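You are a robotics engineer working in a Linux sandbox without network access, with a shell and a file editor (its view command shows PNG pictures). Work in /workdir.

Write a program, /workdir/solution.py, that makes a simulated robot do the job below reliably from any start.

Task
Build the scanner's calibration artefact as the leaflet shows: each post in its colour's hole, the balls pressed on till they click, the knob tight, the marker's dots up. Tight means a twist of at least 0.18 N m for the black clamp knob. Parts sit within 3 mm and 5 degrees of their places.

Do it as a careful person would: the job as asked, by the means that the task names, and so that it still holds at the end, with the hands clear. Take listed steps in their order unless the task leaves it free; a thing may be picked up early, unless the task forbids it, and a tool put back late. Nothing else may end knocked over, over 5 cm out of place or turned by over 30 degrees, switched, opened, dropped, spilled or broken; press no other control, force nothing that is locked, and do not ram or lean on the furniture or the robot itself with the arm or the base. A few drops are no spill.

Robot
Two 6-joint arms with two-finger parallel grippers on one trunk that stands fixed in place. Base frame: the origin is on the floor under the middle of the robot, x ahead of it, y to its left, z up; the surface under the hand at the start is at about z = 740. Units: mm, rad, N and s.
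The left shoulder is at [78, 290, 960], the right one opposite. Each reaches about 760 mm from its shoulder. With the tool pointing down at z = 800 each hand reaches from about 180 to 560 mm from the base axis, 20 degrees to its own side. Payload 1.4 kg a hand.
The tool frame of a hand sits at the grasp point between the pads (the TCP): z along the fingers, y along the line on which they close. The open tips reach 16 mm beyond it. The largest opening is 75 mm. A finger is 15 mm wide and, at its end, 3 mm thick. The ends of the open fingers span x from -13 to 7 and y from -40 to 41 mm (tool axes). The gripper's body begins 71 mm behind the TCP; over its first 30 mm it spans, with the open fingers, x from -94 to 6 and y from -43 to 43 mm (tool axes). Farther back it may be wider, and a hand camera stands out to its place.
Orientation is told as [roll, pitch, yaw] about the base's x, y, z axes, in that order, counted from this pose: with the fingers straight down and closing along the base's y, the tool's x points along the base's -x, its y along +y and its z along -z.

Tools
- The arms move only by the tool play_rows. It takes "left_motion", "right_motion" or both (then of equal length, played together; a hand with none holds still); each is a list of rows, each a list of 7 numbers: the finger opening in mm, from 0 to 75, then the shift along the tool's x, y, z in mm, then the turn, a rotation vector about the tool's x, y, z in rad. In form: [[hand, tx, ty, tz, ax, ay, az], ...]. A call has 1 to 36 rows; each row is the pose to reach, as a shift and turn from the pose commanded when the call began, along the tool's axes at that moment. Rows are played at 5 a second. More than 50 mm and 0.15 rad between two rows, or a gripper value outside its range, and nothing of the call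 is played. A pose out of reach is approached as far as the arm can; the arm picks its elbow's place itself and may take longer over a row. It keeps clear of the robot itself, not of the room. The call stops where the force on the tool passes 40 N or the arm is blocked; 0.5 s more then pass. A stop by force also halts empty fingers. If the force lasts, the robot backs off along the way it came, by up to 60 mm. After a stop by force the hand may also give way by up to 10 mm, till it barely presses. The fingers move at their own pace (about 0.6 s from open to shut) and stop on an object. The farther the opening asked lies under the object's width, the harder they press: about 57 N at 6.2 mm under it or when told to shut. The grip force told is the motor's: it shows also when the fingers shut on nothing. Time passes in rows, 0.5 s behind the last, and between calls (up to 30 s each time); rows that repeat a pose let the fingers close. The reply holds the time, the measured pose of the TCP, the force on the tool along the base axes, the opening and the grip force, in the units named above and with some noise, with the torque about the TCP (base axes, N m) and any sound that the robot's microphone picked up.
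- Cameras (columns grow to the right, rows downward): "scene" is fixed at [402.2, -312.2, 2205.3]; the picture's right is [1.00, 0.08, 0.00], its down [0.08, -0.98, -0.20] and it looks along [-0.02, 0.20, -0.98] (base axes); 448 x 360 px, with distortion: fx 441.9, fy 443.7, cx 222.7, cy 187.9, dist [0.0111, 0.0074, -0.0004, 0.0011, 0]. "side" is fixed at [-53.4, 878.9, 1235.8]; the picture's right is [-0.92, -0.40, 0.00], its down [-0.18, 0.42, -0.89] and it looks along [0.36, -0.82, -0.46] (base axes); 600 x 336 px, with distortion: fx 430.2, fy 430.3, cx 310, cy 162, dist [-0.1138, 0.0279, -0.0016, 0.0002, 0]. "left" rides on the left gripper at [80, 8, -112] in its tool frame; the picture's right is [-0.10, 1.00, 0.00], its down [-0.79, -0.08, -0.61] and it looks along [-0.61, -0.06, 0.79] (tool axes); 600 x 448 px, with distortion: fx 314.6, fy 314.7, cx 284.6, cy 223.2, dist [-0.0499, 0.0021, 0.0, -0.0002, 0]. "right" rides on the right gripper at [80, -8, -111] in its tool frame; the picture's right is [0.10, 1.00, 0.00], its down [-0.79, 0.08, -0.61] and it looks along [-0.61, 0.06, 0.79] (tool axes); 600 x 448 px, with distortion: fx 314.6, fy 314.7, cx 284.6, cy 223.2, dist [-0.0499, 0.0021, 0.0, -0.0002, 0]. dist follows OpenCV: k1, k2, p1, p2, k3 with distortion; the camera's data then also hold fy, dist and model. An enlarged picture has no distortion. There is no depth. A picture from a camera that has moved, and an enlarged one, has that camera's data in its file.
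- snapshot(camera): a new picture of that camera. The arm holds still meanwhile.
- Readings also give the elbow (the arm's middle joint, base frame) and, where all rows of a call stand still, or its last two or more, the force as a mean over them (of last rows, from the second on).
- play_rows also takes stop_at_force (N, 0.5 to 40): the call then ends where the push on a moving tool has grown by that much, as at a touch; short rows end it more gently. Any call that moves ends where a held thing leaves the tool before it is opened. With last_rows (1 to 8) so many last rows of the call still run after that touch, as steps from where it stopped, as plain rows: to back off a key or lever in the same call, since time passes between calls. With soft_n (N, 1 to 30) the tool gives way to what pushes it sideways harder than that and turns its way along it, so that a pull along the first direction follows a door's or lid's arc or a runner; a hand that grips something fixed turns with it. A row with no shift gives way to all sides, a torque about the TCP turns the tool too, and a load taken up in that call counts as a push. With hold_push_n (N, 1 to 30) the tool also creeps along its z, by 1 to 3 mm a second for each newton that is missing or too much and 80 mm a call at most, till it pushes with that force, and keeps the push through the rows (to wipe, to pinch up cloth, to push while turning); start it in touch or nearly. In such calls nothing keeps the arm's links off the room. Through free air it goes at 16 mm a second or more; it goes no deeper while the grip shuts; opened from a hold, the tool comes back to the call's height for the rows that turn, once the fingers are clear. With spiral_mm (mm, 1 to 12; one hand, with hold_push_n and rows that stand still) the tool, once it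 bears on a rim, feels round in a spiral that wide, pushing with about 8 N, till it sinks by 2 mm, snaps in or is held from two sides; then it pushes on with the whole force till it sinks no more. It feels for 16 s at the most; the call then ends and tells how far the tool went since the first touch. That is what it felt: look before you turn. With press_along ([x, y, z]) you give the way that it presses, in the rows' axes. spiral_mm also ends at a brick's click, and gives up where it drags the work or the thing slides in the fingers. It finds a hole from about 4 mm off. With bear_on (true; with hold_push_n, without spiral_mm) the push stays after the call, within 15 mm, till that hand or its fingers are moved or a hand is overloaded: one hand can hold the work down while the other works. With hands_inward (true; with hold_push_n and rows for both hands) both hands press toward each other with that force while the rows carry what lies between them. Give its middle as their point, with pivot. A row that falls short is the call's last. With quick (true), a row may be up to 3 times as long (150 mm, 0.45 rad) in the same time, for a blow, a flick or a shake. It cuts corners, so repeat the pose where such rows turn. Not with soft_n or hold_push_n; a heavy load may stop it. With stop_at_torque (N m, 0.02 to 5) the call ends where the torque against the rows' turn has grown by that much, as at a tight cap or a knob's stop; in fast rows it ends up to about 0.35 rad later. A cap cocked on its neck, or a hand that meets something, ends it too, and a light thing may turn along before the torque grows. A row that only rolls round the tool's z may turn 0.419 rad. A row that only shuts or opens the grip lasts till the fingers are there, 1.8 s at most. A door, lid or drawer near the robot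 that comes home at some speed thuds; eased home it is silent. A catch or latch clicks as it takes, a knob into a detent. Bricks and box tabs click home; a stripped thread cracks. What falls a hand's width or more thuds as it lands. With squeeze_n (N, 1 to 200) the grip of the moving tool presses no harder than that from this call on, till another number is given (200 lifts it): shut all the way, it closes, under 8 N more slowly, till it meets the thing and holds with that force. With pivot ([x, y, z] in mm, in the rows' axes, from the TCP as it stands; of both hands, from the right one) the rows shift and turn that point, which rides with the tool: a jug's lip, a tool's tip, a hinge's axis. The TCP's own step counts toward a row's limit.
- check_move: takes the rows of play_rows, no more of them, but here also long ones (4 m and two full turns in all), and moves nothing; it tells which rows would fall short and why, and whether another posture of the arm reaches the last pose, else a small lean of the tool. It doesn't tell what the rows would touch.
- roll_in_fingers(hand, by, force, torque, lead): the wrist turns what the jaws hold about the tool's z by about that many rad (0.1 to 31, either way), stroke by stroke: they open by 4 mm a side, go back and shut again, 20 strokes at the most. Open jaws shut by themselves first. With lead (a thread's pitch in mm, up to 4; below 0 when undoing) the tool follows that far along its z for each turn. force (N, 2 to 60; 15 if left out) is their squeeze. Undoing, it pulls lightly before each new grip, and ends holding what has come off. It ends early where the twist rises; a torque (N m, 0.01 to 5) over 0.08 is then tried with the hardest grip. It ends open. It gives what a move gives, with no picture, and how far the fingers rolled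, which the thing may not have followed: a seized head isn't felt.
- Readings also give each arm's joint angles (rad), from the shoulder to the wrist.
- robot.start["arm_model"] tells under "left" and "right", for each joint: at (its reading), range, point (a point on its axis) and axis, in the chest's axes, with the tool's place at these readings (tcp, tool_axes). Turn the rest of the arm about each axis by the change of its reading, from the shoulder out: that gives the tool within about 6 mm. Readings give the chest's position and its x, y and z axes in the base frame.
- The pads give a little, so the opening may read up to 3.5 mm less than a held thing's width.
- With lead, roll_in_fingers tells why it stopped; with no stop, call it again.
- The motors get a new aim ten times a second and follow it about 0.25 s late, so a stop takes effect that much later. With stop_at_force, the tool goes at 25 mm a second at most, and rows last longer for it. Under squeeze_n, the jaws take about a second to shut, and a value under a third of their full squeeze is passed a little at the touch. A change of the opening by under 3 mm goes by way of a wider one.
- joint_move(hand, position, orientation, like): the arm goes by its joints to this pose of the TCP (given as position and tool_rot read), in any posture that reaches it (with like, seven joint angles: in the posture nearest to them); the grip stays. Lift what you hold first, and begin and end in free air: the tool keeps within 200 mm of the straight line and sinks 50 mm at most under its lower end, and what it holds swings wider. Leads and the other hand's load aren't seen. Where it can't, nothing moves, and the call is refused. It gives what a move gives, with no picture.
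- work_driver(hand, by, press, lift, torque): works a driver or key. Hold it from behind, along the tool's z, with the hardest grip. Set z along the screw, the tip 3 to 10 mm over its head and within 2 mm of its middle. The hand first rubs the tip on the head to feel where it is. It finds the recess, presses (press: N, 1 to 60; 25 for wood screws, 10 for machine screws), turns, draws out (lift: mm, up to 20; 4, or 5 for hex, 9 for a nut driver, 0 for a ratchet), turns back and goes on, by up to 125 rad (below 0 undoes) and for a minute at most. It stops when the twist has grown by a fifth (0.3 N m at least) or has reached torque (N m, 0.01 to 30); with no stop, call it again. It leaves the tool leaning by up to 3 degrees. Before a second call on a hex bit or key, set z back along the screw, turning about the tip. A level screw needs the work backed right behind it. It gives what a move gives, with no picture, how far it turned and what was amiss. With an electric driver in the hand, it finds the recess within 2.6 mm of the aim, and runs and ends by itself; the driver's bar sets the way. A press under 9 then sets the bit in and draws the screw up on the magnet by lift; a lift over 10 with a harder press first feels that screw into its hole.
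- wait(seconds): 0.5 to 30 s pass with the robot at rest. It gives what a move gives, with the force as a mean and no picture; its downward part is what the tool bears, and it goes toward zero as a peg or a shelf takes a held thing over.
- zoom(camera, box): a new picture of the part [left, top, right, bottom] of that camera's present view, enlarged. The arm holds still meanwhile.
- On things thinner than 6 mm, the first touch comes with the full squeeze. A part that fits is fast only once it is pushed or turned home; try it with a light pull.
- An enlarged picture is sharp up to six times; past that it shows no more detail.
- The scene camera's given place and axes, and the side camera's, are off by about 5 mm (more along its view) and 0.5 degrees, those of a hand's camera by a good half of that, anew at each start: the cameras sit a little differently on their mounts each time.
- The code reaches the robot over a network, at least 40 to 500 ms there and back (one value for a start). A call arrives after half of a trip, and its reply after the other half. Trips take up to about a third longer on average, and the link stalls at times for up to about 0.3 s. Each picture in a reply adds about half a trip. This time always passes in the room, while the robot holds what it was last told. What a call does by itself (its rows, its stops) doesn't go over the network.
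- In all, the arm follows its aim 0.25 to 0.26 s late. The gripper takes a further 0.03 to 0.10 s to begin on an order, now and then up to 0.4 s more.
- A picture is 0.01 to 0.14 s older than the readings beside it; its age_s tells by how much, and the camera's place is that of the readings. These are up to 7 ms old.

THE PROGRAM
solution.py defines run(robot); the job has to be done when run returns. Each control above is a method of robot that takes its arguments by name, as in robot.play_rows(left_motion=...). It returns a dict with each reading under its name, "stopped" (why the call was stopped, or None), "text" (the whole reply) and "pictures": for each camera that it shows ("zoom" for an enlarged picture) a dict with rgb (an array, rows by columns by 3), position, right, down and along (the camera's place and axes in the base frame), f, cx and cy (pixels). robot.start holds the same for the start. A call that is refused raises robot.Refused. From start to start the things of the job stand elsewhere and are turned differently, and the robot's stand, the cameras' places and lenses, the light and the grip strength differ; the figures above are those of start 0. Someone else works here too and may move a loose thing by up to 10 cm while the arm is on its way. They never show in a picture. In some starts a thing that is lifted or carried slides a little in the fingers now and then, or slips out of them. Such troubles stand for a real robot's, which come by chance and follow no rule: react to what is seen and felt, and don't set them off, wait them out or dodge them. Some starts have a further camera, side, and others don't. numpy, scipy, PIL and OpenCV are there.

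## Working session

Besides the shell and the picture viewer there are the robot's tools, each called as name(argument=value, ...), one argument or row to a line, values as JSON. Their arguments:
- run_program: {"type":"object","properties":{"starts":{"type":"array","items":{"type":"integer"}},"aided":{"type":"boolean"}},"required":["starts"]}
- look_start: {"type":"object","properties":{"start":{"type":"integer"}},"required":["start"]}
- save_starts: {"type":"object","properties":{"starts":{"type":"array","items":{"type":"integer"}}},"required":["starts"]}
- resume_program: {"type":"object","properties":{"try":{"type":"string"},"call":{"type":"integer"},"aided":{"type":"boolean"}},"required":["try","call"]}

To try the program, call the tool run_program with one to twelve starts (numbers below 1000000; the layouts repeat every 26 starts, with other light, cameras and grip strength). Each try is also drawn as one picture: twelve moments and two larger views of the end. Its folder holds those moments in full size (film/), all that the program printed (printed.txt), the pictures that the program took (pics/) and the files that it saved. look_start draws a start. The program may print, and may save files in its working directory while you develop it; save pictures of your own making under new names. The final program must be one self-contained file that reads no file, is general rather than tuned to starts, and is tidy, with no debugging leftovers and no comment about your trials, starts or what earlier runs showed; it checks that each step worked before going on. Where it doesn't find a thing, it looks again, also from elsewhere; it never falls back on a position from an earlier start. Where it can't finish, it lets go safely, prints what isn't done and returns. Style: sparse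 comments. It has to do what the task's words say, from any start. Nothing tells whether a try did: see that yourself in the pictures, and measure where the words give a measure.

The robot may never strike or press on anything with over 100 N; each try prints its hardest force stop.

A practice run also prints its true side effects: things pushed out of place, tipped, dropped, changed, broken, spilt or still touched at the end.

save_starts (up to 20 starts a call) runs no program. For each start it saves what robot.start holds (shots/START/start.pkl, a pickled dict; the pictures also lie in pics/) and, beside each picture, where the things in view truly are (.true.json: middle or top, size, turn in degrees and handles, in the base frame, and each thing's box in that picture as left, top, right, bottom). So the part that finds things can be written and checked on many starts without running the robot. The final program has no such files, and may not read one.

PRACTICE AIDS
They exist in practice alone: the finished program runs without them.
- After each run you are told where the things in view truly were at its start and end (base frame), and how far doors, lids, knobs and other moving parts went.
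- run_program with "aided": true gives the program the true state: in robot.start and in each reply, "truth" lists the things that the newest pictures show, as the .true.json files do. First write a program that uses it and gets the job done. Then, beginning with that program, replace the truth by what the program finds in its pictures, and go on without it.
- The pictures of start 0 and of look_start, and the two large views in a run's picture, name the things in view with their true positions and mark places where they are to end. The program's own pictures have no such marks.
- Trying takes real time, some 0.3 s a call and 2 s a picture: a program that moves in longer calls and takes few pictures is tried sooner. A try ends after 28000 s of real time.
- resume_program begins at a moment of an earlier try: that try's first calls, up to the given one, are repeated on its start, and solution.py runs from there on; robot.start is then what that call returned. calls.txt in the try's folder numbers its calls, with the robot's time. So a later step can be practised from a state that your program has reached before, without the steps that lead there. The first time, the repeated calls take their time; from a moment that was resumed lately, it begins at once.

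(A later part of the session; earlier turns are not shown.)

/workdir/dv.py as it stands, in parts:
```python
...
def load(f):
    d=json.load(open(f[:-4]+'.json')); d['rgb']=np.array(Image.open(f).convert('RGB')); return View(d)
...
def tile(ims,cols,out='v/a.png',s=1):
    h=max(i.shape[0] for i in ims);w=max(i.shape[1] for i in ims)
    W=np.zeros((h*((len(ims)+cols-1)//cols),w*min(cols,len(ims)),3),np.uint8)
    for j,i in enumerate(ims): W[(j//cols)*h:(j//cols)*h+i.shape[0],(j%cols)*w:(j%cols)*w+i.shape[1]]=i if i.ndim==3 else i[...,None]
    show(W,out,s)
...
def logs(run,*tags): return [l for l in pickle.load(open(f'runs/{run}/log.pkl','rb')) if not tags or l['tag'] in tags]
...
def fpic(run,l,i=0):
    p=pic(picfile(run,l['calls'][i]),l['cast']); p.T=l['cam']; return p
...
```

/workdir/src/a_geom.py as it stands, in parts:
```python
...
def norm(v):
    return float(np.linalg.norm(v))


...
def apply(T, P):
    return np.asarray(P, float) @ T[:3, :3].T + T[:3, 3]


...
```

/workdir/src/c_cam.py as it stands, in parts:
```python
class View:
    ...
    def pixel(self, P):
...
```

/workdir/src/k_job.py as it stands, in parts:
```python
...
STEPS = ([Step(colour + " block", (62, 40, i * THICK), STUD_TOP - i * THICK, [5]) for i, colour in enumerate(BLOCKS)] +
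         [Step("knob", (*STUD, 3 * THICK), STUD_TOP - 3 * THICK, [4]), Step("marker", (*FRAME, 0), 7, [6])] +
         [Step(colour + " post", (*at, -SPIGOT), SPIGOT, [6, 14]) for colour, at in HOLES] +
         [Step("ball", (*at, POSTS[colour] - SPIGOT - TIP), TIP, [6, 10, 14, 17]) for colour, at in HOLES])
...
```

```bash
cd /workdir && cat src/k_job.py
```

```text
class Step:
    """A part's place on the base, the height over it at which the part first engages, and the pushes that seat it."""

    def __init__(self, kind, place, entry, forces):
        self.kind, self.T, self.entry, self.forces = kind, pose(place), entry, forces

    def holds(self, goal, T):
        d = gap(goal, T)
        return norm(d[:2]) < 2.5 and abs(d[2]) < 2.5 and norm(d[3:]) < (0.14 if self.kind == "ball" else 0.07)

    def goal(self, B, T):
        """The pose in its place on a base at B that is nearest to a part's pose T."""
        S = B @ self.T
        if is_round(self.kind):
            return pose(S[:3, 3], swing(T[:3, 2], S[:3, 2]) @ T[:3, :3])
        return max(S @ symmetries(self.kind), key=lambda C: C[:3, 0] @ T[:3, 0])


STEPS = ([Step(colour + " block", (62, 40, i * THICK), STUD_TOP - i * THICK, [5]) for i, colour in enumerate(BLOCKS)] +
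         [Step("knob", (*STUD, 3 * THICK), STUD_TOP - 3 * THICK, [4]), Step("marker", (*FRAME, 0), 7, [6])] +
         [Step(colour + " post", (*at, -SPIGOT), SPIGOT, [6, 14]) for colour, at in HOLES] +
         [Step("ball", (*at, POSTS[colour] - SPIGOT - TIP), TIP, [6, 10, 14, 17]) for colour, at in HOLES])
ENOUGH = {"block": 0.48, "marker": 0.25, "knob": 0.25, "post": 0.35, "ball": 0.25}
TIGHT = 0.35
MISSES = [np.zeros(3)] * 3 + [rz(2.4 * k) @ [0.9 + 0.12 * k, 0, 0] for k in range(9)]


def longest(flags):
    """The indices of the longest run of true flags."""
    labels, count = ndimage.label(np.asarray(flags, bool))
    return max((np.flatnonzero(labels == k + 1) for k in range(count)), key=len, default=np.zeros(0, int))


class Job:
    def __init__(self, robot):
        self.robot = robot
        self.arms = [Arm(robot, hand) for hand in HANDS]
        self.eyes = {arm: Eye(robot, arm) for arm in self.arms}
        self.fixed, self.loose, self.built = [], [], []
        self.base, self.spots, self.ghosts = None, [], []
        self.held, self.holder, self.H, self.plain, self.placed = None, None, None, 0.0, None

    def assembly(self):
        """The base with what is built on it."""
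        thing = Thing("base", self.base.T)
        thing.shape = Shape(thing.shape.solids + [solid.moved(step.T[:3, 3]) for step in self.built
                                                  for solid in SHAPES[step.kind].solids])
        return thing

    def things(self, but=None):
        return self.fixed + [self.assembly()] + [t for t in self.loose if t is not but and t is not self.held]

    # Survey and calibration

    def overview(self):
        """A sharp picture of the table from the scene camera."""
        whole = View(self.robot.snapshot(camera="scene")["pictures"]["scene"])
        table = np.array(list(itertools.product(np.arange(150, 750, 15), np.arange(-660, 650, 15), [750])))
        uv = whole.pixel(apply(inv(whole.T), table))
        uv = uv[whole.inside(uv)]
        size = whole.size * whole.f[0] / (whole.T[2, 3] - TABLE_Z)
        counts = np.ceil((np.ptp(uv, axis=0) - 4) / (size - 4)).astype(int)
        tiles = []
        for corner in itertools.product(*map(np.linspace, uv.min(0), uv.max(0) - size, counts)):
            if ((uv >= np.add(corner, 2)) & (uv <= corner + size - 2)).all(1).any():
                corners = [int(v) for v in (*corner, *(corner + size + 1))]
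                tiles.append(View(self.robot.zoom(camera="scene", box=corners)["pictures"]["zoom"]))
        return Picture(stitch(whole, tiles), colour_cast(whole.rgb))

    def survey(self):
        picture = self.overview()
        self.fixed, self.loose = [], [t for t in (self.held, self.placed) if t]
        for kind in ("leaflet", "beige tray", "blue tray"):
            self.fixed.append(find(picture, kind, 1, self.fixed)[0][1])
        self.base = find(picture, "base", 1, self.fixed)[0][1]
        wanted = collections.Counter(step.kind for step in STEPS if step not in self.built)
        for kind, count in (wanted - collections.Counter(t.kind for t in self.loose)).items():
            self.loose += self.likeliest(picture, kind, count)
        chart = Chart(picture, TABLE_Z, 4.0)
        bare = cv2.blur(chart.flat.colour("table") * chart.seen, (15, 15))
        self.spots = chart.xy[::10, ::10][bare[::10, ::10] > 0.6]

    def likeliest(self, picture, kind, count):
        """Parts of a kind in a picture; less likely are overturned ones, and those that a hand has looked for in vain."""
        rests = RESTS[family(kind)][:1 if kind == "ball" else None]
        found = []
        for score, thing in find(picture, kind, count, self.things(), rests):
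            misses = sum(t.kind == kind and norm(gap(t.T, thing.T)[:3]) < 12 for t in self.ghosts)
            found.append((score * 0.5 ** misses, thing))
        found.sort(key=lambda f: -f[0])
        note("found", kind, [(round(s, 2), t.middle.round().tolist(), round(t.T[2, 2])) for s, t in found[:count + 1]])  # dev
        return [thing for _, thing in found[:count]]

    def calibrate(self, arm):
        eye, middle = self.eyes[arm], self.base.T[:3, 3]
        outward = np.arctan2(middle[1] - 300 * SIDE[arm.hand], middle[0] - 60)
        for yaw, lean in ((0, 0.15), (0.9, 0.35), (-0.9, 0.35)):
            self.travel(arm, pose(middle, tool_axes(outward + yaw, lean)) @ pose([45, 0, -150]), land=False)
            picture, base = eye.picture(), self.assembly()
            fit = wide_fit(picture, base.shape, inv(picture.T) @ base.T, eye.hiding(), 45,
                           np.radians([-8, -4, 0, 4, 8]), (0.94, 1, 1.06))
            note("calibrate", arm.hand, fit.support)  # dev
            if fit.support > 0.5:
                eye.learn(fit.T, base.T, [0.7] * 3 + [0.003] * 3)

    # Moving

    def travel(self, arm, T, land=True):
        """Go to a pose, rising over whatever is in the way."""
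        for other in self.arms:
            if other is not arm and np.abs(other.q - PARK).max() > 0.15:
                self.move(other, other.at(PARK), True)
        self.move(arm, T, land)

    def move(self, arm, T, land):
        relief, goal = Relief(self.things()), arm.solve(T)
        points, room = hand_points(round(max(arm.grip, arm.width)))
        if self.held and self.holder is arm:
            load = apply(self.H, self.held.shape.skin)
            points, room = np.vstack([points, load]), np.r_[room, np.zeros(len(load))]
        count = 2 + int(np.abs((goal - arm.q) * [550, 450, 300, 250, 250, 250]).max() / 36)
        poses = [arm.at(q) for q in np.linspace(arm.q, goal, count)]
        rise = [max(0, (22 + room - relief.clearance(apply(S, points), 3)).max()) for S in poses]
        over = [shifted(S, dz * UP) for S, dz in zip(poses, ndimage.maximum_filter1d(rise, 5))]
        path = arm.line(poses[0], over[0], 25) + [arm.solve(S) for S in over]
        stopped = arm.play(path + path[-1:] * 2)
        if land and not stopped and norm(arm.T[:3, 3] - T[:3, 3]) > 12:
            stopped = arm.glide(T, 14)
        if stopped:
            raise Trouble(stopped)

    # Looking

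    def near(self, part):
        return [t for t in self.things(part) if norm(t.middle - part.middle) < t.shape.reach + 160]

    def sight(self, arm, part, search, tilt=0.02):
        """A fit of a loose part to a new picture, and the pose that it gives."""
        eye = self.eyes[arm]
        picture = eye.picture(part.middle, 2 * (part.shape.reach + search) + 12)
        others, T = eye.hiding(self.near(part)), part.T
        for reach in (search, 0):
            sigma = doubt(T, search / 2, min(search / 4, 5), tilt, 0.1)
            fit = Fit([picture], part.shape, inv(eye.T) @ T, sigma, others, reach)
            T = eye.T @ fit.T
        note("sight", part.kind, fit.support, T[:3, 3] - part.T[:3, 3], np.degrees(turn_of(T @ inv(part.T))))  # dev
        return fit, T

    def spot(self, arm, part):
        """Measure a loose part from above it. Tells whether it lies as was thought."""
        eye, before = self.eyes[arm], part.T
        upright = is_round(part.kind) and before[2, 2] > 0.99
        fit, T = self.sight(arm, part, 22, 0.012 if upright else 0.1)
        if fit.support < ENOUGH[family(part.kind)]:
            self.ghosts.append(Thing(part.kind, before))
            raise Lost(f"the {part.kind} is not where it was")
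        if part.kind == "ball":
            fit = find_collar(fit, eye.T)
        middle = pose(part.shape.middle)
        if norm((T @ middle - before @ middle)[:3, 3]) < 12:
            eye.learn(fit.T @ middle, before @ middle, [3, 3, 2, 9, 9, 9])
        part.T = eye.T @ fit.T
        d = gap(before @ middle, part.T @ middle)
        return norm(d[:3]) < 8 and norm(d[3:5 if is_round(part.kind) else 6]) < 0.08

    def sight_held(self, slack, picture=None):
        """Measure the held part's pose in the fingers; slack is how far it may have slid."""
        arm, part = self.holder, self.held
        eye = self.eyes[arm]
        if abs(arm.width - part_width(part.kind)) > 5:
            self.held = None
            raise Lost(f"the {part.kind} has slipped out")
        picture = picture or eye.picture(apply(arm.T @ self.H, part.shape.middle), 2 * part.shape.reach + 30)
        R = np.kron(np.eye(2), self.H[:3, :3])

        def attempt(H, slack):
            sigma = R.T @ np.diag(np.square([slack, 0.5, slack, slack / 200, slack / 40, slack / 200])) @ R
            return Fit([picture], part.shape, inv(arm.mount) @ H, sigma, eye.hiding(), slack)

        fit = attempt(self.H, slack)
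        if fit.support < max(0.8 * self.plain, ENOUGH[family(part.kind)]):
            fit = max([fit] + [attempt(arm.mount @ attempt(pose(R=ry(a)) @ self.H, 10).T, 3)
                               for a in np.radians(np.arange(-30, 31, 10))], key=lambda f: f.support)
        note("held", fit.support, gap(self.H, arm.mount @ fit.T) * [1, 1, 1, 57, 57, 57])  # dev
        self.H, self.plain = arm.mount @ fit.T, fit.support
        part.T = arm.T @ self.H

    def sight_base(self, arm, at, others, pictures=()):
        """The base's pose as this hand sees it, measured around a point of it."""
        eye, base = self.eyes[arm], self.assembly()
        pictures, others = [eye.picture(), *pictures], eye.hiding(others)
        base.shape.middle = at
        fit = Fit(pictures, base.shape, inv(eye.T) @ base.T, [3] * 3 + [0.012] * 3, others, 8)
        if fit.support < 0.45:
            fit = wide_fit(pictures[0], base.shape, inv(eye.T) @ base.T, others, 45, np.radians([-8, -4, 0, 4, 8]), [1])
            fit = Fit(pictures, base.shape, fit.T, [3] * 3 + [0.012] * 3, others)
        B = eye.T @ fit.T
        note("base", fit.support, gap(base.T, B) * [1, 1, 1, 57, 57, 57])  # dev
        if fit.support < 0.4:
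            raise Lost("the base is not where it was")
        if norm(apply(B, at) - apply(base.T, at)) > 10 or abs(wrap(heading(B) - heading(base.T))) > 0.045:
            self.base.T = pose([*B[:2, 3], base.T[2, 3]], rz(heading(B)))
        else:
            eye.learn(fit.T, base.T, [1.0] * 3 + [0.004] * 3)
        return B

    # Handling

    def plan(self, step):
        parts = [part for part in self.loose if part.kind == step.kind]
        if not parts:
            raise Lost(f"no {step.kind} is in sight")
        for spots in ([], self.free_spots()):
            moves = [plan(self.arms, Relief(self.things(part)), part, self.base.T @ step.T, spots, Arm.allows) for part in parts]
            move = min(moves, key=lambda m: m.cost)
            if move.cost < 10:
                break
        note("plan", step.kind, move.cost, move.arm and move.arm.hand, move.final)  # dev
        if not move.arm:
            raise Lost(f"no grip takes the {step.kind} to its place")
        return move

    def free_spots(self):
        relief = Relief(self.things())
        ring = circle(TABLE_Z * UP, UP, 35, 20)[0]
        return [xy for xy in self.spots if relief.clearance(np.vstack([ring, ring * [0.3, 0.3, 1]]) + [*xy, 0], 3).min() > -1]

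    def fetch(self, step):
        for _ in range(8):
            move = self.plan(step)
            move.arm.grip = opening(step.kind)
            self.travel(move.arm, shifted(move.part.T @ move.grip, 55 * UP))
            if self.spot(move.arm, move.part):
                break
        self.pick(move.arm, move.part, move.grip)
        return move

    def pick(self, arm, part, G):
        T = part.T @ G
        arm.settle(shifted(T, 45 * UP))
        if arm.glide(shifted(T, 1.5 * UP)):
            raise Lost(f"the hand met something on its way to the {part.kind}")
        fit, seen = self.sight(arm, part, 6)
        if fit.support > 0.8 * ENOUGH[family(part.kind)]:
            part.T, T = seen, seen @ G
        for _ in range(3):
            dq, size = arm.correction((0, 0, 0), T[:3, 3])
            if size[1] < 2:
                break
            arm.trim(dq * (size > 1))
        arm.nudge((0, 0, 0), T[:3, 3], None if is_round(part.kind) else T, sink=False, within=0.8)
        arm.squeeze(0.0)
        note("shut", arm.width, gap(T, arm.T) * [1, 1, 1, 57, 57, 57])  # dev
        if abs(arm.width - part_width(part.kind)) > 4:
            self.let_go(arm, part.kind)
            raise Lost(f"the fingers missed the {part.kind}")
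        H = inv(arm.T) @ part.T
        self.held, self.holder, self.plain = part, arm, 0.0
        self.H = shifted(H, [0, -apply(H, part.shape.middle)[1], 0])
        arm.glide(shifted(arm.T, 35 * UP))
        self.sight_held(3)

    def let_go(self, arm, kind):
        arm.relax()
        arm.squeeze(opening(kind))
        self.held = None
        arm.glide(shifted(arm.T, 45 * UP))

    def stance(self, poses, lean):
        """The best of these poses for the part as it is held, or None."""
        arm, part = self.holder, self.held
        tools = poses @ inv(self.H)
        cost = stance_cost(arm, Relief(self.things()), tools, opening(part.kind), lean, 0.02)
        return next((poses[i] for i in np.argsort(cost)[:8] if np.isfinite(cost[i]) and arm.allows(tools[i])), None)

    def put_down(self, target=None):
        """Rest the held part on the table, at target if that can still be done."""
        arm, part = self.holder, self.held
        T = None if target is None else self.stance(target[None], 0.25)
        for R in RESTS[family(part.kind)] if T is None else []:
            rests = [resting(part.kind, rz(yaw) @ R, (0, 0), []) for yaw in np.radians(np.arange(0, 360, 30))]
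            T = self.stance(np.array([shifted(S, [*xy, 0]) for xy in self.free_spots() for S in rests]).reshape(-1, 4, 4), 0.25)
            if T is not None:
                break
        if T is None:
            raise Trouble(f"there is no room to put the {part.kind} down")
        self.travel(arm, shifted(T, 25 * UP) @ inv(self.H))
        self.sight_held(4)
        arm.settle(shifted(T, 20 * UP) @ inv(self.H))
        arm.glide(shifted(T, -4 * UP) @ inv(self.H), 4)
        part.T = shifted(T, ((arm.T @ self.H)[:3, 3] - T[:3, 3]) * [1, 1, 0])
        self.let_go(arm, part.kind)

    def height(self, goal):
        return (self.holder.T @ self.H)[2, 3] - goal[2, 3]

    def measure(self, step, slack):
        """The held part's goal, from a look at both it and the base."""
        arm, part = self.holder, self.held
        part.T = arm.T @ self.H
        picture = self.eyes[arm].picture(part.middle - (0.3 * part.shape.reach + 4) * UP, 2 * part.shape.reach + 50)
        self.sight_held(slack, picture)
        return step.goal(self.sight_base(arm, step.T[:3, 3] + step.entry * UP, [part], [picture]), part.T)

    def aim(self, step, miss):
        """Hover with the held part just over its place, and line it up by sight. Returns its goal."""
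        arm, level = self.holder, not is_round(step.kind)
        for look in range(5):
            goal = self.measure(step, 4 if look == 0 else 1)
            gate = goal[:3, 3] + miss + (step.entry - 1.5) * UP
            T = shifted(goal, (step.entry + 6) * UP) @ inv(self.H)
            d = gap(arm.T, T)
            note("aim", gate - (arm.T @ self.H)[:3, 3], np.degrees(turn_of(T @ inv(arm.T))))  # dev
            if norm(d[:3]) > 25 or norm(d[3:]) > 0.12:
                raise Trouble(f"the {step.kind} is far from its place")
            moved = (look == 0 or abs(self.height(goal) - step.entry - 6.5) > 4.5) and arm.settle(T)
            if not (arm.nudge(self.H[:3, 3], gate, T if level else None, within=0.45 + 0.1 * look) or moved):
                break
        return goal

    def sink(self, step, goal):
        """Lower an engaged part; where it sticks, the wrist wiggles under a light push."""
        arm, stuck = self.holder, 0
        while self.height(goal) > 2.5 and stuck < 4:
            before = self.height(goal)
            way = min(before + 2, 16)
            arm.glide(shifted(arm.T, -way * UP), 4)
            if before - self.height(goal) < 0.4 * way - 1:
                stuck += 1
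                arm.push(apply(arm.T, self.H[:3, 3]), 5, roll=0.8 if is_round(step.kind) else 1.0 + 0.4 * stuck)
                arm.relax()
            note("sink", self.height(goal), stuck)  # dev
            stuck += 0.3

    def seat(self, step):
        """Put the held part in its place; it is still held afterwards."""
        arm = self.holder
        for miss in MISSES:
            goal, arm.clicked = self.aim(step, miss), False
            arm.peck(self.H[:3, 3], self.height(goal) - step.entry + 9)
            note("pecked", (arm.T @ self.H)[:3, 3] - goal[:3, 3] - step.entry * UP)  # dev
            if self.height(goal) < step.entry - 3.5:
                arm.relax()
                if step.kind == "knob":
                    return
                self.sink(step, goal)
                for force in step.forces if self.height(goal) < 6 else ():
                    if not (step.kind == "ball" and arm.clicked and force > step.forces[0]):
                        arm.push(apply(arm.T, self.H[:3, 3]), force, shake=float(force < 14))
                        note("pressed", force, self.height(goal))  # dev
                arm.relax()
                goal = self.measure(step, 3)
                note("IN PLACE?", gap(goal, self.held.T) * [1, 1, 1, 57, 57, 57], arm.clicked)  # dev
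                if step.holds(goal, self.held.T) and (arm.clicked or step.kind != "ball"):
                    return
            arm.relax()
            arm.glide(shifted(arm.T, (step.entry + 7 - self.height(goal)) * UP))
        raise Trouble(f"the {step.kind} does not go in")

    def confirm(self, arm, step, part):
        """See that a part which was let go sits in its place."""
        for look in range(3):
            if look:
                arm.glide(shifted(arm.T @ pose(R=rz(0.2 * (-1) ** look)), 10 * UP))
            fit, T = self.sight(arm, part, 5, 0.04)
            goal = step.goal(self.sight_base(arm, step.T[:3, 3], [part]), T)
            note("PLACED", fit.support, gap(goal, T) * [1, 1, 1, 57, 57, 57])  # dev
            seen = fit.support > 0.7 * ENOUGH[family(part.kind)]
            if seen and (step.holds(goal, T) or part.kind == "ball" and norm(gap(goal, T)[:3]) < 7):
                return
        self.placed = None
        if not seen:
            raise Lost(f"the {part.kind} has left its place")
        part.T = T
        raise Trouble(f"the {part.kind} is not home")

    # The knob

    def turning_stance(self, part):
        """The arm, the grip and the first and last yaw of the longest stroke about the stud."""
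        relief, yaws = Relief(self.things(part)), np.radians(np.arange(360, -360, -6))
        foot, options = apply(self.base.T, [*STUD, 3 * THICK]), []
        for arm, lean in itertools.product(self.arms, np.radians(np.arange(0, 49, 6))):
            G = pose(18.5 * UP, tool_axes(0, lean)) @ pose([1, 0, -7])
            tools = np.array([pose(foot, rz(yaw)) @ G for yaw in yaws])
            run = longest(np.isfinite(stance_cost(arm, relief, tools, 50, 0, 0.07)))
            options.append((min(len(run), 34) - 14 * lean, arm, G, run, tools))
        for _, arm, G, run, tools in sorted(options, key=lambda o: -o[0])[:6]:
            probes = run[np.linspace(0, len(run) - 1, 2 + len(run) // 5).astype(int)] if len(run) else run
            probes = probes[longest([arm.allows(tools[i]) for i in probes])]
            if len(probes) and probes[-1] - probes[0] >= 3:
                return arm, G, yaws[probes[0]], yaws[probes[-1]]
        raise Trouble("no hand can turn the knob")

    def tighten(self, step, part):
        """Screw the knob down, stroke by stroke, till two strokes in a row end on its torque."""
        arm, G, first, last = self.turning_stance(part)
        note("turning", arm.hand, np.degrees([first, last, np.arccos(-G[2, 2])]))  # dev
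        arm.grip, stops, turned = 50, 0, 0.0
        self.travel(arm, pose(part.T[:3, 3] + 40 * UP, rz(first)) @ G)

        def sweep(start, end, sink, **options):
            line = [pose(foot - sink * t * UP, rz(start + t * (end - start))) @ G
                    for t in np.linspace(0, 1, 2 + int(abs(end - start) / 0.11))[1:]]
            path = arm.lead([arm.solve(T) for T in line])
            return arm.play(path + path[-1:], **options)

        while turned < 10 * 2 * np.pi:
            fit, T = self.sight(arm, part, 5, 0.01)
            axis = step.goal(self.sight_base(arm, step.T[:3, 3], [part]), T)[:3, 3]
            note("knob", fit.support, T[:3, 3] - axis, np.degrees(turned))  # dev
            if fit.support < 0.7 * ENOUGH["knob"] or norm((T[:3, 3] - axis)[:2]) > 6:
                self.placed = None
                raise Lost("the knob has left the stud")
            foot = axis + np.clip(T[2, 3] - axis[2], 0, 6) * UP
            part.T, grasp = pose(foot), pose(foot, rz(first)) @ G
            if norm(grasp[:3, 3] - arm.T[:3, 3]) > 6:
                arm.glide(grasp)
            arm.nudge((0, 0, 0), grasp[:3, 3], sink=False, within=2.0)
            arm.squeeze(0.0)
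            if abs(arm.width - part_width("knob")) > 4:
                self.let_go(arm, "knob")
                raise Trouble("the fingers missed the knob")
            stopped = sweep(first, last, 3.0, stop_at_torque=TIGHT)
            now = (first + last) / 2 + wrap(heading(arm.T @ inv(G)) - (first + last) / 2)
            note("stroke", np.degrees(first - now), arm.reply[arm.hand + "_torque"], stopped)  # dev
            turned += max(first - now, 0.3)
            stops = stops + 1 if "torque" in (stopped or "") and foot[2] - axis[2] < 3 else 0
            if stops > 1 and first - now < 0.6:
                self.let_go(arm, "knob")
                part.T = pose(axis)
                return arm
            arm.relax()
            arm.squeeze(50)
            sweep(now, first, 0.0)
        raise Trouble("the knob does not get tight")

    # The job

    def build(self, step):
        if not self.placed:
            move = self.fetch(step) if not self.held else None
            arm, part = self.holder, self.held
            goal = self.stance(self.base.T @ step.T @ symmetries(step.kind), LEANS.get(step.kind, 0.25))
            if goal is None or (move and not move.final):
                return self.put_down(move.target if move and not move.final else None)
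            self.travel(arm, shifted(goal, (step.entry + 10) * UP) @ inv(self.H))
            self.seat(step)
            part.T, self.placed = arm.T @ self.H, part
            self.let_go(arm, part.kind)
        part = self.placed
        self.confirm(self.tighten(step, part) if step.kind == "knob" else self.holder, step, part)
        self.loose, self.placed = [t for t in self.loose if t is not part], None
        self.built.append(step)

    def withdraw(self):
        """Lift the hands off whatever they are at."""
        for arm in self.arms:
            if np.abs(arm.q - PARK).max() > 0.15:
                arm.relax()
                if not (self.held and self.holder is arm):
                    arm.squeeze(min(75, max(arm.grip, arm.width + 16)))
                arm.glide(shifted(arm.T, 45 * UP))

    def park(self):
        for arm in sorted(self.arms, key=lambda a: -np.abs(a.q - PARK).max()):
            if np.abs(arm.q - PARK).max() > 0.15:
                self.move(arm, arm.at(PARK), False)

    def recover(self, trouble, again):
        self.withdraw()
        if isinstance(trouble, Lost):
            self.park()
            self.survey()
        elif self.held and again:
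            self.put_down()

    def work(self):
        for arm in self.arms:
            arm.play([PARK] * 3)
        self.survey()
        for arm in self.arms:
            self.calibrate(arm)
        save(self, "cal")  # dev
        for step in STEPS:
            self.finish(step)
            save(self, f"done{len(self.built)}")  # dev

    def finish(self, step):
        trouble, count = None, 0
        for _ in range(14):
            try:
                if trouble:
                    self.recover(trouble, count % 2 == 0)
                trouble = None
                self.build(step)
            except (Trouble, self.robot.Refused) as error:
                trouble, count = error, count + 1
                note("TROUBLE", repr(error))  # dev
            if step in self.built:
                return
        raise Trouble(f"gave up on the {step.kind}: {trouble}")
```

```bash
cd /workdir && cat src/x_dev.py src/e20.py build.sh nt.sh L.py dv.py t10.py t25.py
```

```text
import pickle, time, sys
np.set_printoptions(precision=2, suppress=True, linewidth=220)
LOG = []
DEV = {}
def note(*a):
    r = DEV.get('robot')
    print(f"[{r.n if r else 0}]", *[f"{v:.2f}" if isinstance(v, float) else v for v in a], file=DEV.setdefault('out', None) or DEV.__setitem__('out', open('notes.txt', 'w')) or DEV['out'], flush=True)
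def keep(tag, **k):
    LOG.append(dict(tag=tag, **k))
class Pk(pickle.Pickler):
    def persistent_id(self, o):
        if isinstance(o, Counted): return ('robot', 0)
        if isinstance(o, type) and globals().get(o.__name__) is o: return ('class', o.__name__)
        if isinstance(o, Step): return ('step', STEPS.index(o))
        if isinstance(o, Shape):
            for k, s in SHAPES.items():
                if s is o: return ('shape', k)
class Up(pickle.Unpickler):
    def persistent_load(self, p):
        return {'robot': lambda k: DEV.get('robot'), 'class': lambda k: globals()[k], 'shape': lambda k: SHAPES[k], 'step': lambda k: STEPS[k]}[p[0]](p[1])
def dump():
    pickle.dump(LOG, open('log.pkl', 'wb'))
def save(job, name, **more):
    job.more = more; job.call = DEV['robot'].n
    with open(name + '.pkl', 'wb') as f: Pk(f).dump(job)
    note('SAVED', name)
def load_job(f):
    job = Up(open('/workdir/runs/' + f + '.pkl', 'rb')).load()
    if 'robot' in DEV: DEV['robot'].n = job.call
    for arm, eye in job.eyes.items():
        if not hasattr(eye, 'told'):
            st = pickle.load(open('/workdir/shots/%s/start.pkl' % f.split('/')[0].split('start')[1], 'rb'))
            eye.told = inv(eye.lens.T) @ read_pose(st, arm.hand)
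    return job
def extra(r):
    return ' | '.join(l for l in r['text'].split('\n') if not l.startswith(('stops so far', 'left_', 'right_', 'chest', 'time_s', 'left joints', 'right joints')))
class Counted:
    def __init__(self, robot):
        self._r = robot; self.n = 0; self.start = robot.start; self.Refused = robot.Refused; DEV['robot'] = self; self.truth = robot.start.get('truth')
    def __getattr__(self, k):
        f = getattr(self._r, k)
        def g(**kw):
            self.n += 1
            r = f(**kw)
            if r.get('truth'): self.truth = r['truth']
            for p in r.get('pictures', {}).values(): p['call'] = self.n
            if k not in ('snapshot', 'zoom', 'check_move') and extra(r).strip(): note('   reply', k, extra(r)[:260])
            return r
        return g
_pi = Picture.__init__
def _pinit(self, data, cast):
    _pi(self, data, cast); self.call = data.get('call')
Picture.__init__ = _pinit
_fi = Fit.__init__
def _finit(self, pictures, shape, guess, sigma, others=(), search=0.0):
    _fi(self, pictures, shape, guess, sigma, others, search)
    if getattr(pictures[0], 'call', None):
        name = lambda s: next((k for k, v in SHAPES.items() if v is s), None) or ('hand' if len(s.solids) == 7 else 'asm')
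        keep(sys._getframe(1).f_code.co_name, calls=[p.call for p in pictures], cast=pictures[0].cast, kind=name(shape), n=len(shape.solids), guess=guess, sigma=sigma, X=self.T,
             support=self.support, others=[(name(s), T, len(s.solids), float(s.skin[:, 1][s.skin[:, 2] > 10].max() * 2 - 4.4) if name(s) == 'hand' else 0) for s, T in others], cam=pictures[0].T, middle=shape.middle)
Fit.__init__ = _finit
NAMES = {'artefact base': 'base', 'long post': 'blue post', 'medium post': 'yellow post', 'short post': 'red post', 'large step block': 'grey block',
         'medium step block': 'orange block', 'small step block': 'green block', 'dot marker block': 'marker', 'reference ball': 'ball', 'black clamp knob': 'knob'}
def tru(name):
    t = [(x['centre'], x.get('yaw'), x.get('tilt')) for x in DEV['robot'].truth or [] if NAMES.get(x['name']) == name]
    return t

def run(robot):
    robot = Counted(robot)
    try:
        job = Job(robot)
        for arm in job.arms: arm.play([PARK] * 3)
        job.survey()
        for arm in job.arms: job.calibrate(arm)
        save(job, 'cal')
        for part in job.loose:
            if part.kind != 'ball' and part.T[2, 2] > 0.999: continue
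            step = next(s for s in STEPS if s.kind == part.kind)
            move = plan(job.arms, Relief(job.things(part)), part, job.base.T @ step.T, [], Arm.allows)
            if not move.arm: note('NO PLAN', part.kind, part.middle); continue
            arm = move.arm; arm.grip = opening(part.kind)
            try:
                job.travel(arm, shifted(part.T @ move.grip, 55 * UP))
                job.spot(arm, part)
                t = min([x for x in robot.truth if NAMES.get(x['name']) == part.kind], key=lambda x: norm(np.subtract(x['centre'], part.middle)))
                note('TRUE', part.kind, part.middle, np.degrees(np.arccos(part.T[2, 2])), t); keep('true', call=robot.n, t=t)
                if part.kind == 'ball':
                    arm.glide(shifted(part.T @ move.grip, 30 * UP) @ pose(R=ry(0.3))); job.spot(arm, part); keep('true', call=robot.n, t=t)
            except Trouble as e: note('TROUBLE', repr(e))
    finally:
        dump()
#!/bin/sh
cd /workdir/src; cat "$@" > ../solution.py; cd ..; python3 -m py_compile solution.py
#!/bin/sh
# nt.sh RUN FROM TO [grep -v pattern]
awk -F'[][]' -v a=$2 -v b=$3 '$2>=a && $2<=b' runs/$1/notes.txt | grep -v "${4:-SAVED}" | sed 's/  */ /g; s/\[ /[/g; s/ \]/]/g' | cut -c1-${W:-130}
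for _f in('src/a_geom.py','src/c_cam.py','src/d_shape.py','src/e_kit.py','src/f_fit.py','src/g_arm.py','src/h_world.py','src/i_find.py','src/j_plan.py','src/k_job.py','dv.py'): exec(compile(open('/workdir/'+_f).read(),_f,'exec'))
import json,glob,pickle,sys,os
from PIL import Image
def load(f):
    d=json.load(open(f[:-4]+'.json')); d['rgb']=np.array(Image.open(f).convert('RGB')); return View(d)
def show(im,out='v/a.png',s=1):
    if s!=1: im=cv2.resize(im,None,fx=s,fy=s,interpolation=cv2.INTER_CUBIC)
    Image.fromarray(im).save(out)
def tile(ims,cols,out='v/a.png',s=1):
    h=max(i.shape[0] for i in ims);w=max(i.shape[1] for i in ims)
    W=np.zeros((h*((len(ims)+cols-1)//cols),w*min(cols,len(ims)),3),np.uint8)
    for j,i in enumerate(ims): W[(j//cols)*h:(j//cols)*h+i.shape[0],(j%cols)*w:(j%cols)*w+i.shape[1]]=i if i.ndim==3 else i[...,None]
    show(W,out,s)
np.set_printoptions(precision=2,suppress=True,linewidth=200)
def pic(f,cast=None):
    d=json.load(open(f[:-4]+'.json')); d['rgb']=np.array(Image.open(f).convert('RGB'))
    return Picture(d,colour_cast(d['rgb']) if cast is None else cast)
def draw(p,items,s=2,crop=None):
    im=cv2.resize(p.rgb,None,fx=s,fy=s,interpolation=cv2.INTER_CUBIC); allp=[]
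    for shape,T,others,col in items:
        t=Trace(p,shape,T,others); allp.append(t.uv)
        for u in t.uv: cv2.circle(im,tuple(np.round(((u+.5)*s-.5)*16).astype(int)),14,col,-1,cv2.LINE_AA,4)
    if crop:
        c=np.vstack(allp).mean(0)*s; x,y=np.clip(c-crop/2,0,np.maximum(np.array(im.shape[1::-1])-crop,0)).astype(int); im=im[y:y+crop,x:x+crop]
    return im
def rpy(T): return np.degrees(Rotation.from_matrix(T[:3,:3]).as_euler('xyz'))
from scipy.spatial import cKDTree
def refine(make,par,data,sigma,rounds=3,loose=2.0):
    """data: list of [picture,T,others,guess]; refines the shape parameters in par (dict)."""
    names=list(par)
    for it in range(rounds):
        sh=make(**par); shk=[make(**{**par,k:par[k]+0.01}) for k in names]
        A=np.eye(len(names))/loose**2;b=np.zeros(len(names));sup=[]
        for d in data:
            p,T,oth=d[:3]
            f=Fit([p],sh,T if len(d)<4 else d[3],sigma,oth,search=0 if len(d)<4 else 4); d[1]=f.T; sup.append(f.support)
            t=Trace(p,sh,f.T,oth)
            if len(t.P)<10: continue
            off,st=t.peaks(max(3,1.5*t.scale)); w=st*np.exp(-.5*(off/max(1.5,0.8*t.scale))**2); i=w.argmax(1); e=np.arange(len(i)); r=off[e,i]; w=w[e,i]**2
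            Jp=np.array([((p.pixel(apply(f.moved(x),t.P))-t.uv)*t.normal).sum(1)/x.sum() for x in np.diag([.01]*3+[1e-4]*3)]).T
            Js=[]
            for s in shk:
                k=Trace(p,s,f.T,oth); dist,j=cKDTree(k.P).query(t.P); Js.append(np.where(dist<0.05,((k.uv[j]-t.uv)*t.normal).sum(1)/0.01,0))
            J=np.c_[np.array(Js).T,Jp]; Hh=J.T@(J*w[:,None]); g=J.T@(w*r); n=len(names); Hh[n:,n:]+=f.prior
            if len(d)>3: g[n:]-=f.prior@gap(f.guess@f.middle,f.T@f.middle)
            K=Hh[:n,n:]@np.linalg.inv(Hh[n:,n:]); A+=Hh[:n,:n]-K@Hh[n:,:n]; b+=g[:n]-K@g[n:]
        dx=np.linalg.solve(A,b); par={k:float(par[k]+x) for k,x in zip(names,dx)}
        print(round(np.mean(sup),3),{k:round(v,2) for k,v in par.items()})
    print('sd',np.sqrt(np.diag(np.linalg.inv(A))))
    return par
COL=[(220,0,0),(0,140,0),(0,0,255),(200,120,0),(160,0,160),(0,160,160),(90,90,90)]
def plot(series,w=420,h=260,title='',dots=True):
    im=np.full((h,w,3),255,np.uint8); S=[np.c_[np.arange(len(s)),s] if np.ndim(s)==1 else np.asarray(s) for s in series]
    a=np.vstack(S); lo,hi=a.min(0),a.max(0); hi=np.maximum(hi,lo+1e-6)
    f=lambda p:np.c_[40+(p[:,0]-lo[0])/(hi[0]-lo[0])*(w-50),h-20-(p[:,1]-lo[1])/(hi[1]-lo[1])*(h-40)].round().astype(np.int32)
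    for y in np.linspace(lo[1],hi[1],5):
        v=f(np.array([[lo[0],y]]))[0,1]; cv2.line(im,(40,v),(w,v),(220,220,220)); cv2.putText(im,'%.3g'%y,(0,v+4),0,.35,(0,0,0))
    for x in np.linspace(lo[0],hi[0],5):
        u=f(np.array([[x,lo[1]]]))[0,0]; cv2.line(im,(u,20),(u,h-20),(220,220,220)); cv2.putText(im,'%.3g'%x,(u-14,h-5),0,.35,(0,0,0))
    for s,c in zip(S,COL*5):
        P=f(s); cv2.polylines(im,[P],False,c,1,cv2.LINE_AA)
        if dots:
            for p in P: cv2.circle(im,tuple(p),1,c,-1)
    cv2.putText(im,title,(45,13),0,.45,(0,0,0)); return im
def lp(l):
    return Picture(l['pic'],l['pic']['cast'])
def logs(run,*tags): return [l for l in pickle.load(open(f'runs/{run}/log.pkl','rb')) if not tags or l['tag'] in tags]
def hid(l): return [(hand_shape(round(l['width'])),inv(l['mount']))]
def sv(n):
    d=pickle.load(open(f'sv/{n}.pkl','rb')); p=Picture(d,d['cast']); p.truth=d['truth']; return p
SV=[0,1,2,3,4,5,7,8,9,10,12,13,14,15,18,19]
def u8(a): return np.clip(a,0,255).astype(np.uint8)
def ortho(v,x0,x1,y0,y1,z,s=1):
    ys,xs=np.mgrid[x1:x0:-1/s,y1:y0:-1/s]; P=np.dstack([ys,xs,np.full(xs.shape,z)]); uv=v.pixel(apply(inv(v.T),P))
    return u8(sample(v.rgb,uv)*v.inside(uv)[...,None])
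def overlay(p,things,s=1):
    im=u8(cv2.resize(p.rgb,None,fx=s,fy=s,interpolation=cv2.INTER_CUBIC))
    for t in things:
        tr=Trace(p,t.shape,inv(p.T)@t.T,(),2.5)
        for u in tr.uv: cv2.circle(im,tuple(np.round(((u+.5)*s-.5)*16).astype(int)),8,(255,0,255),-1,cv2.LINE_AA,4)
    return im
def found(n): return [Thing(k,T) for k,T in pickle.load(open(f'sv/found{n}.pkl','rb'))]
def fpic(run,l,i=0):
    p=pic(picfile(run,l['calls'][i]),l['cast']); p.T=l['cam']; return p
@functools.lru_cache(None)
def picmap(run):
    calls=[int(x.split()[0]) for x in open(f'runs/{run}/calls.txt') if x.split()[-1] in('snapshot','zoom')]
    fs=sorted([f for f in glob.glob(f'runs/{run}/pics/*.png') if '/000_' not in f],key=lambda f:int(f.split('/')[-1].split('_')[0]))
    return dict(zip(calls[::-1],fs[::-1]))
def picfile(run,call): return picmap(run)[call]
def fshape(name,n,w=0):
    if name=='hand': return hand_shape(round(w))
    if name!='asm': return SHAPES[name]
    S=list(SHAPES['base'].solids)
    for st in DEVSTEPS:
        if len(S)>=n: break
        S+=[s.moved(st.T[:3,3]) for s in SHAPES[st.kind].solids]
    return Shape(S)
def fothers(l): return [(fshape(k,n,w),T) for k,T,n,w in l['others']]
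def fshow(run,l,i=0,s=1,X=None):
    p=fpic(run,l,i); im=draw(p,[(fshape(l['kind'],l['n']),l['X'] if X is None else X,fothers(l),(255,0,255))],s); cv2.putText(im,f"{l['calls'][i]} {l['support']:.2f}",(4,18),0,.6,(255,0,0),2); return im
DEVSTEPS=[s for s in STEPS if s.kind not in('knob',)]
exec(open('L.py').read())
import time
from collections import Counter
NAMES = {'artefact base': 'base', 'long post': 'blue post', 'medium post': 'yellow post', 'short post': 'red post', 'large step block': 'grey block',
         'medium step block': 'orange block', 'small step block': 'green block', 'dot marker block': 'marker', 'reference ball': 'ball', 'black clamp knob': 'knob'}
def one(n):
    p=sv(n); known=[]; t0=time.time(); out=[]
    for kind,c in [('leaflet',1),('beige tray',1),('blue tray',1),('base',1)]+list(Counter(PARTS).items()):
        f=find(p,kind,c,known,RESTS['post'] if kind=='red post' else None)
        known+=[t for s,t in f[:c]]
        out.append(kind[:3]+' '+'/'.join('%.0f'%(100*s) for s,t in f[:c])+'(%.0f)'%(100*f[c][0] if len(f)>c else 0))
    pickle.dump([(t.kind,t.T) for t in known],open(f'sv/found{n}.pkl','wb'))
    err=[]
    for t in p.truth:
        c=min((k for k in known if k.kind==NAMES[t['name']]),key=lambda k:norm(k.middle[:2]-t['centre'][:2])); err.append([*t['centre'][:2],*(c.middle[:2]-t['centre'][:2]),np.degrees(angle(c.T[:3,2],UP))-t['tilt']])
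    err=np.array(err); b=err[0]; A=np.c_[np.r_[np.tile([1,0],(16,1)),np.tile([0,1],(16,1))],np.r_[-err[:,1],err[:,0]]]; y=np.r_[err[:,2],err[:,3]]; x=np.linalg.lstsq(A,y,rcond=None)[0]; r=np.hypot(*(y-A@x).reshape(2,-1))
    return f"{n} {time.time()-t0:.0f}s "+' '.join(out)+f"\n    shift {b[2:4]} yaw {np.degrees(x[2]):.1f} res max {r.max():.1f} ({p.truth[r.argmax()]['name']}) mean {r.mean():.1f} tilt errs {[(t['name'],round(e)) for t,e in zip(p.truth,err[:,4]) if abs(e)>3]}"
if __name__=='__main__':
    from multiprocessing import Pool
    cv2.setNumThreads(1)
    with Pool(2) as P:
        for s in P.imap(one,[int(a) for a in sys.argv[1:]] or SV): print(s,flush=True)
exec(open('L.py').read())
DEVSTEPS=STEPS
D=[]
for run in ['023_start%d'%s for s in(1,2,3,10)]+['017_start17','017_start6']:
    L=logs(run); last={(l['calls'][0],l['kind'],l['tag']):l for l in L if 'calls' in l}
    D+=[(run,l) for (c,k,tag),l in last.items() if tag=='sight' and k in('ball','grey block','marker') and (run,c) not in(('017_start17',566),('023_start10',40))]
for VIVID,VB in ((0,.6),(3,.8)):
    rng=np.random.default_rng(0); tr=collections.defaultdict(list); fa=collections.defaultdict(list); er=[]
    for run,l in D:
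        p=fpic(run,l); oth=fothers(l); k=l['kind']; sh=SHAPES[k]; W=p.T@l['X']
        def go(T,search):
            for reach in (search,0):
                f=Fit([p],sh,inv(p.T)@T,doubt(T,search/2,min(search/4,5),0.012,0.1),oth,reach); T=p.T@f.T
            return f,T
        f,T=go(shifted(W,rng.normal(0,[3,3,1.5])),20); tr[k].append(f.support); er.append(norm(T[:3,3]-W[:3,3]))
        for a in rng.uniform(0,6.28,2):
            f,T=go(shifted(W,(sh.reach+24)*np.array([np.cos(a),np.sin(a),0])),15)
            if f.count>25 and norm(T[:3,3]-W[:3,3])>8: fa[k].append(f.support)
    print(VIVID,np.percentile(er,[50,90,100]))
    for k in tr: print('  ',k,'TRUE',np.sort(tr[k])[:7],'FALSE',np.sort(fa[k])[-5:])
```

```bash
cd /workdir && (python3 t10.py > v/t10.txt 2>&1 &) ; cat > t26.py <<'EOF'
exec(open('L.py').read())
DEVSTEPS=STEPS
ims=[]
for run,calls in (('023_start1',(85,87)),('023_start2',(39,41)),('023_start10',(75,77))):
    L=logs(run)
    for c in calls:
        l=[l for l in L if l.get('calls',[0])[0]==c][-1]
        t=[l for l in L if l['tag']=='true' and l['call']==c]
        print(run,c,t[0]['t'] if t else None)
        p=fpic(run,l); uv=p.pixel(apply(l['X'],[0,0,20])); r=int(34*p.f[0]/norm(l['X'][:3,3]))
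        im=cv2.getRectSubPix(p.rgb,(2*r,2*r),tuple(map(float,uv))); ims.append(cv2.resize(im,(260,260)))
for run in ('023_start1','023_start2','023_start3'):
    L=logs(run)
    for t in [l for l in L if l['tag']=='true' and l['t']['name']=='reference ball' and l['t']['tilt']<10][:2]:
        l=[l for l in L if l.get('calls',[0])[0]==t['call']][-1]
        p=fpic(run,l); uv=p.pixel(apply(l['X'],[0,0,20])); r=int(34*p.f[0]/norm(l['X'][:3,3]))
        im=cv2.getRectSubPix(p.rgb,(2*r,2*r),tuple(map(float,uv))); ims.append(cv2.resize(im,(260,260)))
tile(ims,6)
EOF
python3 t26.py; python3 - <<'EOF'
import json,glob
for n in range(20):
    T=json.load(open(glob.glob(f'/workdir/shots/{n}/pics/*scene.true.json')[0]))
    T=T if isinstance(T,list) else T.get('things')
    print(n,[ (t['centre'],t.get('tilt')) for t in T if t['name']=='reference ball' and (t['centre'][2]<765 or t.get('tilt',0)>5)], [round(t['centre'][2]) for t in T if t['name']=='reference ball'])
EOF
```

```text
023_start1 85 {'name': 'reference ball', 'centre': [530.0, -158.0, 755.0], 'size': [31.0, 32.0, 36.0], 'yaw': 59.0, 'tilt': 67, 'foot_top_z': [734.0, 776.0]}
023_start1 87 {'name': 'reference ball', 'centre': [530.0, -158.0, 755.0], 'size': [31.0, 32.0, 36.0], 'yaw': 59.0, 'tilt': 67, 'foot_top_z': [734.0, 776.0]}
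023_start2 39 {'name': 'reference ball', 'centre': [463.0, -99.0, 754.0], 'size': [31.0, 32.0, 36.0], 'yaw': -26.0, 'tilt': 66, 'foot_top_z': [728.0, 779.0]}
023_start2 41 {'name': 'reference ball', 'centre': [463.0, -99.0, 754.0], 'size': [31.0, 32.0, 36.0], 'yaw': -26.0, 'tilt': 66, 'foot_top_z': [728.0, 779.0]}
023_start10 75 {'name': 'reference ball', 'centre': [262.0, -199.0, 755.0], 'size': [31.0, 32.0, 36.0], 'yaw': 20.0, 'tilt': 90, 'foot_top_z': [733.0, 777.0]}
023_start10 77 {'name': 'reference ball', 'centre': [262.0, -199.0, 755.0], 'size': [31.0, 32.0, 36.0], 'yaw': 20.0, 'tilt': 90, 'foot_top_z': [733.0, 777.0]}
0 [([197.0, -41.0, 758.0], 0), ([481.0, -424.0, 758.0], 0), ([435.0, -109.0, 758.0], 0)] [766, 758, 758, 766, 758]
1 [([238.0, -337.0, 758.0], 0), ([530.0, -158.0, 755.0], 67), ([582.0, -336.0, 758.0], 0), ([644.0, -349.0, 758.0], 0)] [766, 758, 755, 758, 758]
2 [([597.0, -202.0, 758.0], 0), ([573.0, -134.0, 758.0], 0), ([576.0, -275.0, 758.0], 0), ([463.0, -99.0, 754.0], 66)] [758, 758, 758, 754, 766]
3 [([562.0, -432.0, 758.0], 0), ([370.0, -166.0, 755.0], 110), ([271.0, -18.0, 758.0], 0)] [766, 758, 766, 755, 758]
4 [([565.0, -266.0, 758.0], 0), ([569.0, -448.0, 758.0], 0)] [758, 766, 766, 766, 758]
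5 [([242.0, 89.0, 758.0], 0), ([565.0, -76.0, 758.0], 0), ([221.0, -266.0, 758.0], 0), ([328.0, -152.0, 758.0], 0)] [758, 758, 758, 758, 766]
6 [([572.0, -459.0, 758.0], 0), ([588.0, -269.0, 758.0], 0), ([535.0, -209.0, 758.0], 0), ([442.0, -518.0, 758.0], 0), ([283.0, -513.0, 758.0], 0)] [758, 758, 758, 758, 758]
7 [([214.0, -34.0, 758.0], 0), ([552.0, -65.0, 758.0], 0), ([529.0, -163.0, 758.0], 0)] [758, 758, 766, 758, 766]
8 [([206.0, -150.0, 758.0], 0), ([536.0, -281.0, 758.0], 0), ([258.0, -475.0, 758.0], 0)] [758, 758, 758, 766, 766]
9 [([661.0, -357.0, 758.0], 0), ([494.0, -100.0, 758.0], 0), ([314.0, -466.0, 754.0], 67)] [766, 766, 758, 758, 754]
10 [([299.0, -585.0, 758.0], 0), ([657.0, -529.0, 758.0], 0), ([262.0, -199.0, 755.0], 90), ([241.0, -471.0, 758.0], 0)] [758, 758, 766, 755, 758]
11 [([544.0, -379.0, 758.0], 0), ([635.0, -189.0, 758.0], 0), ([390.0, -445.0, 758.0], 0)] [766, 758, 758, 758, 766]
12 [([517.0, -503.0, 758.0], 0), ([683.0, -209.0, 758.0], 0)] [758, 766, 766, 766, 758]
13 [([294.0, -129.0, 758.0], 0), ([417.0, -148.0, 758.0], 0), ([604.0, -190.0, 758.0], 0)] [758, 766, 758, 758, 766]
14 [([595.0, -249.0, 758.0], 0), ([640.0, -53.0, 758.0], 0)] [766, 766, 758, 758, 766]
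15 [([572.0, -81.0, 758.0], 0), ([629.0, -219.0, 758.0], 0)] [758, 766, 766, 766, 758]
16 [([643.0, -294.0, 758.0], 0)] [766, 766, 758, 766, 766]
17 [([285.0, -115.0, 758.0], 0), ([191.0, -142.0, 758.0], 0), ([374.0, -456.0, 758.0], 0), ([288.0, -434.0, 758.0], 0), ([526.0, -246.0, 758.0], 0)] [758, 758, 758, 758, 758]
18 [([268.0, -115.0, 758.0], 0), ([228.0, -305.0, 758.0], 0), ([577.0, -53.0, 758.0], 0)] [758, 758, 766, 766, 758]
19 [([322.0, -142.0, 758.0], 0), ([669.0, -237.0, 758.0], 0), ([389.0, -118.0, 758.0], 0)] [766, 758, 766, 758, 758]
```

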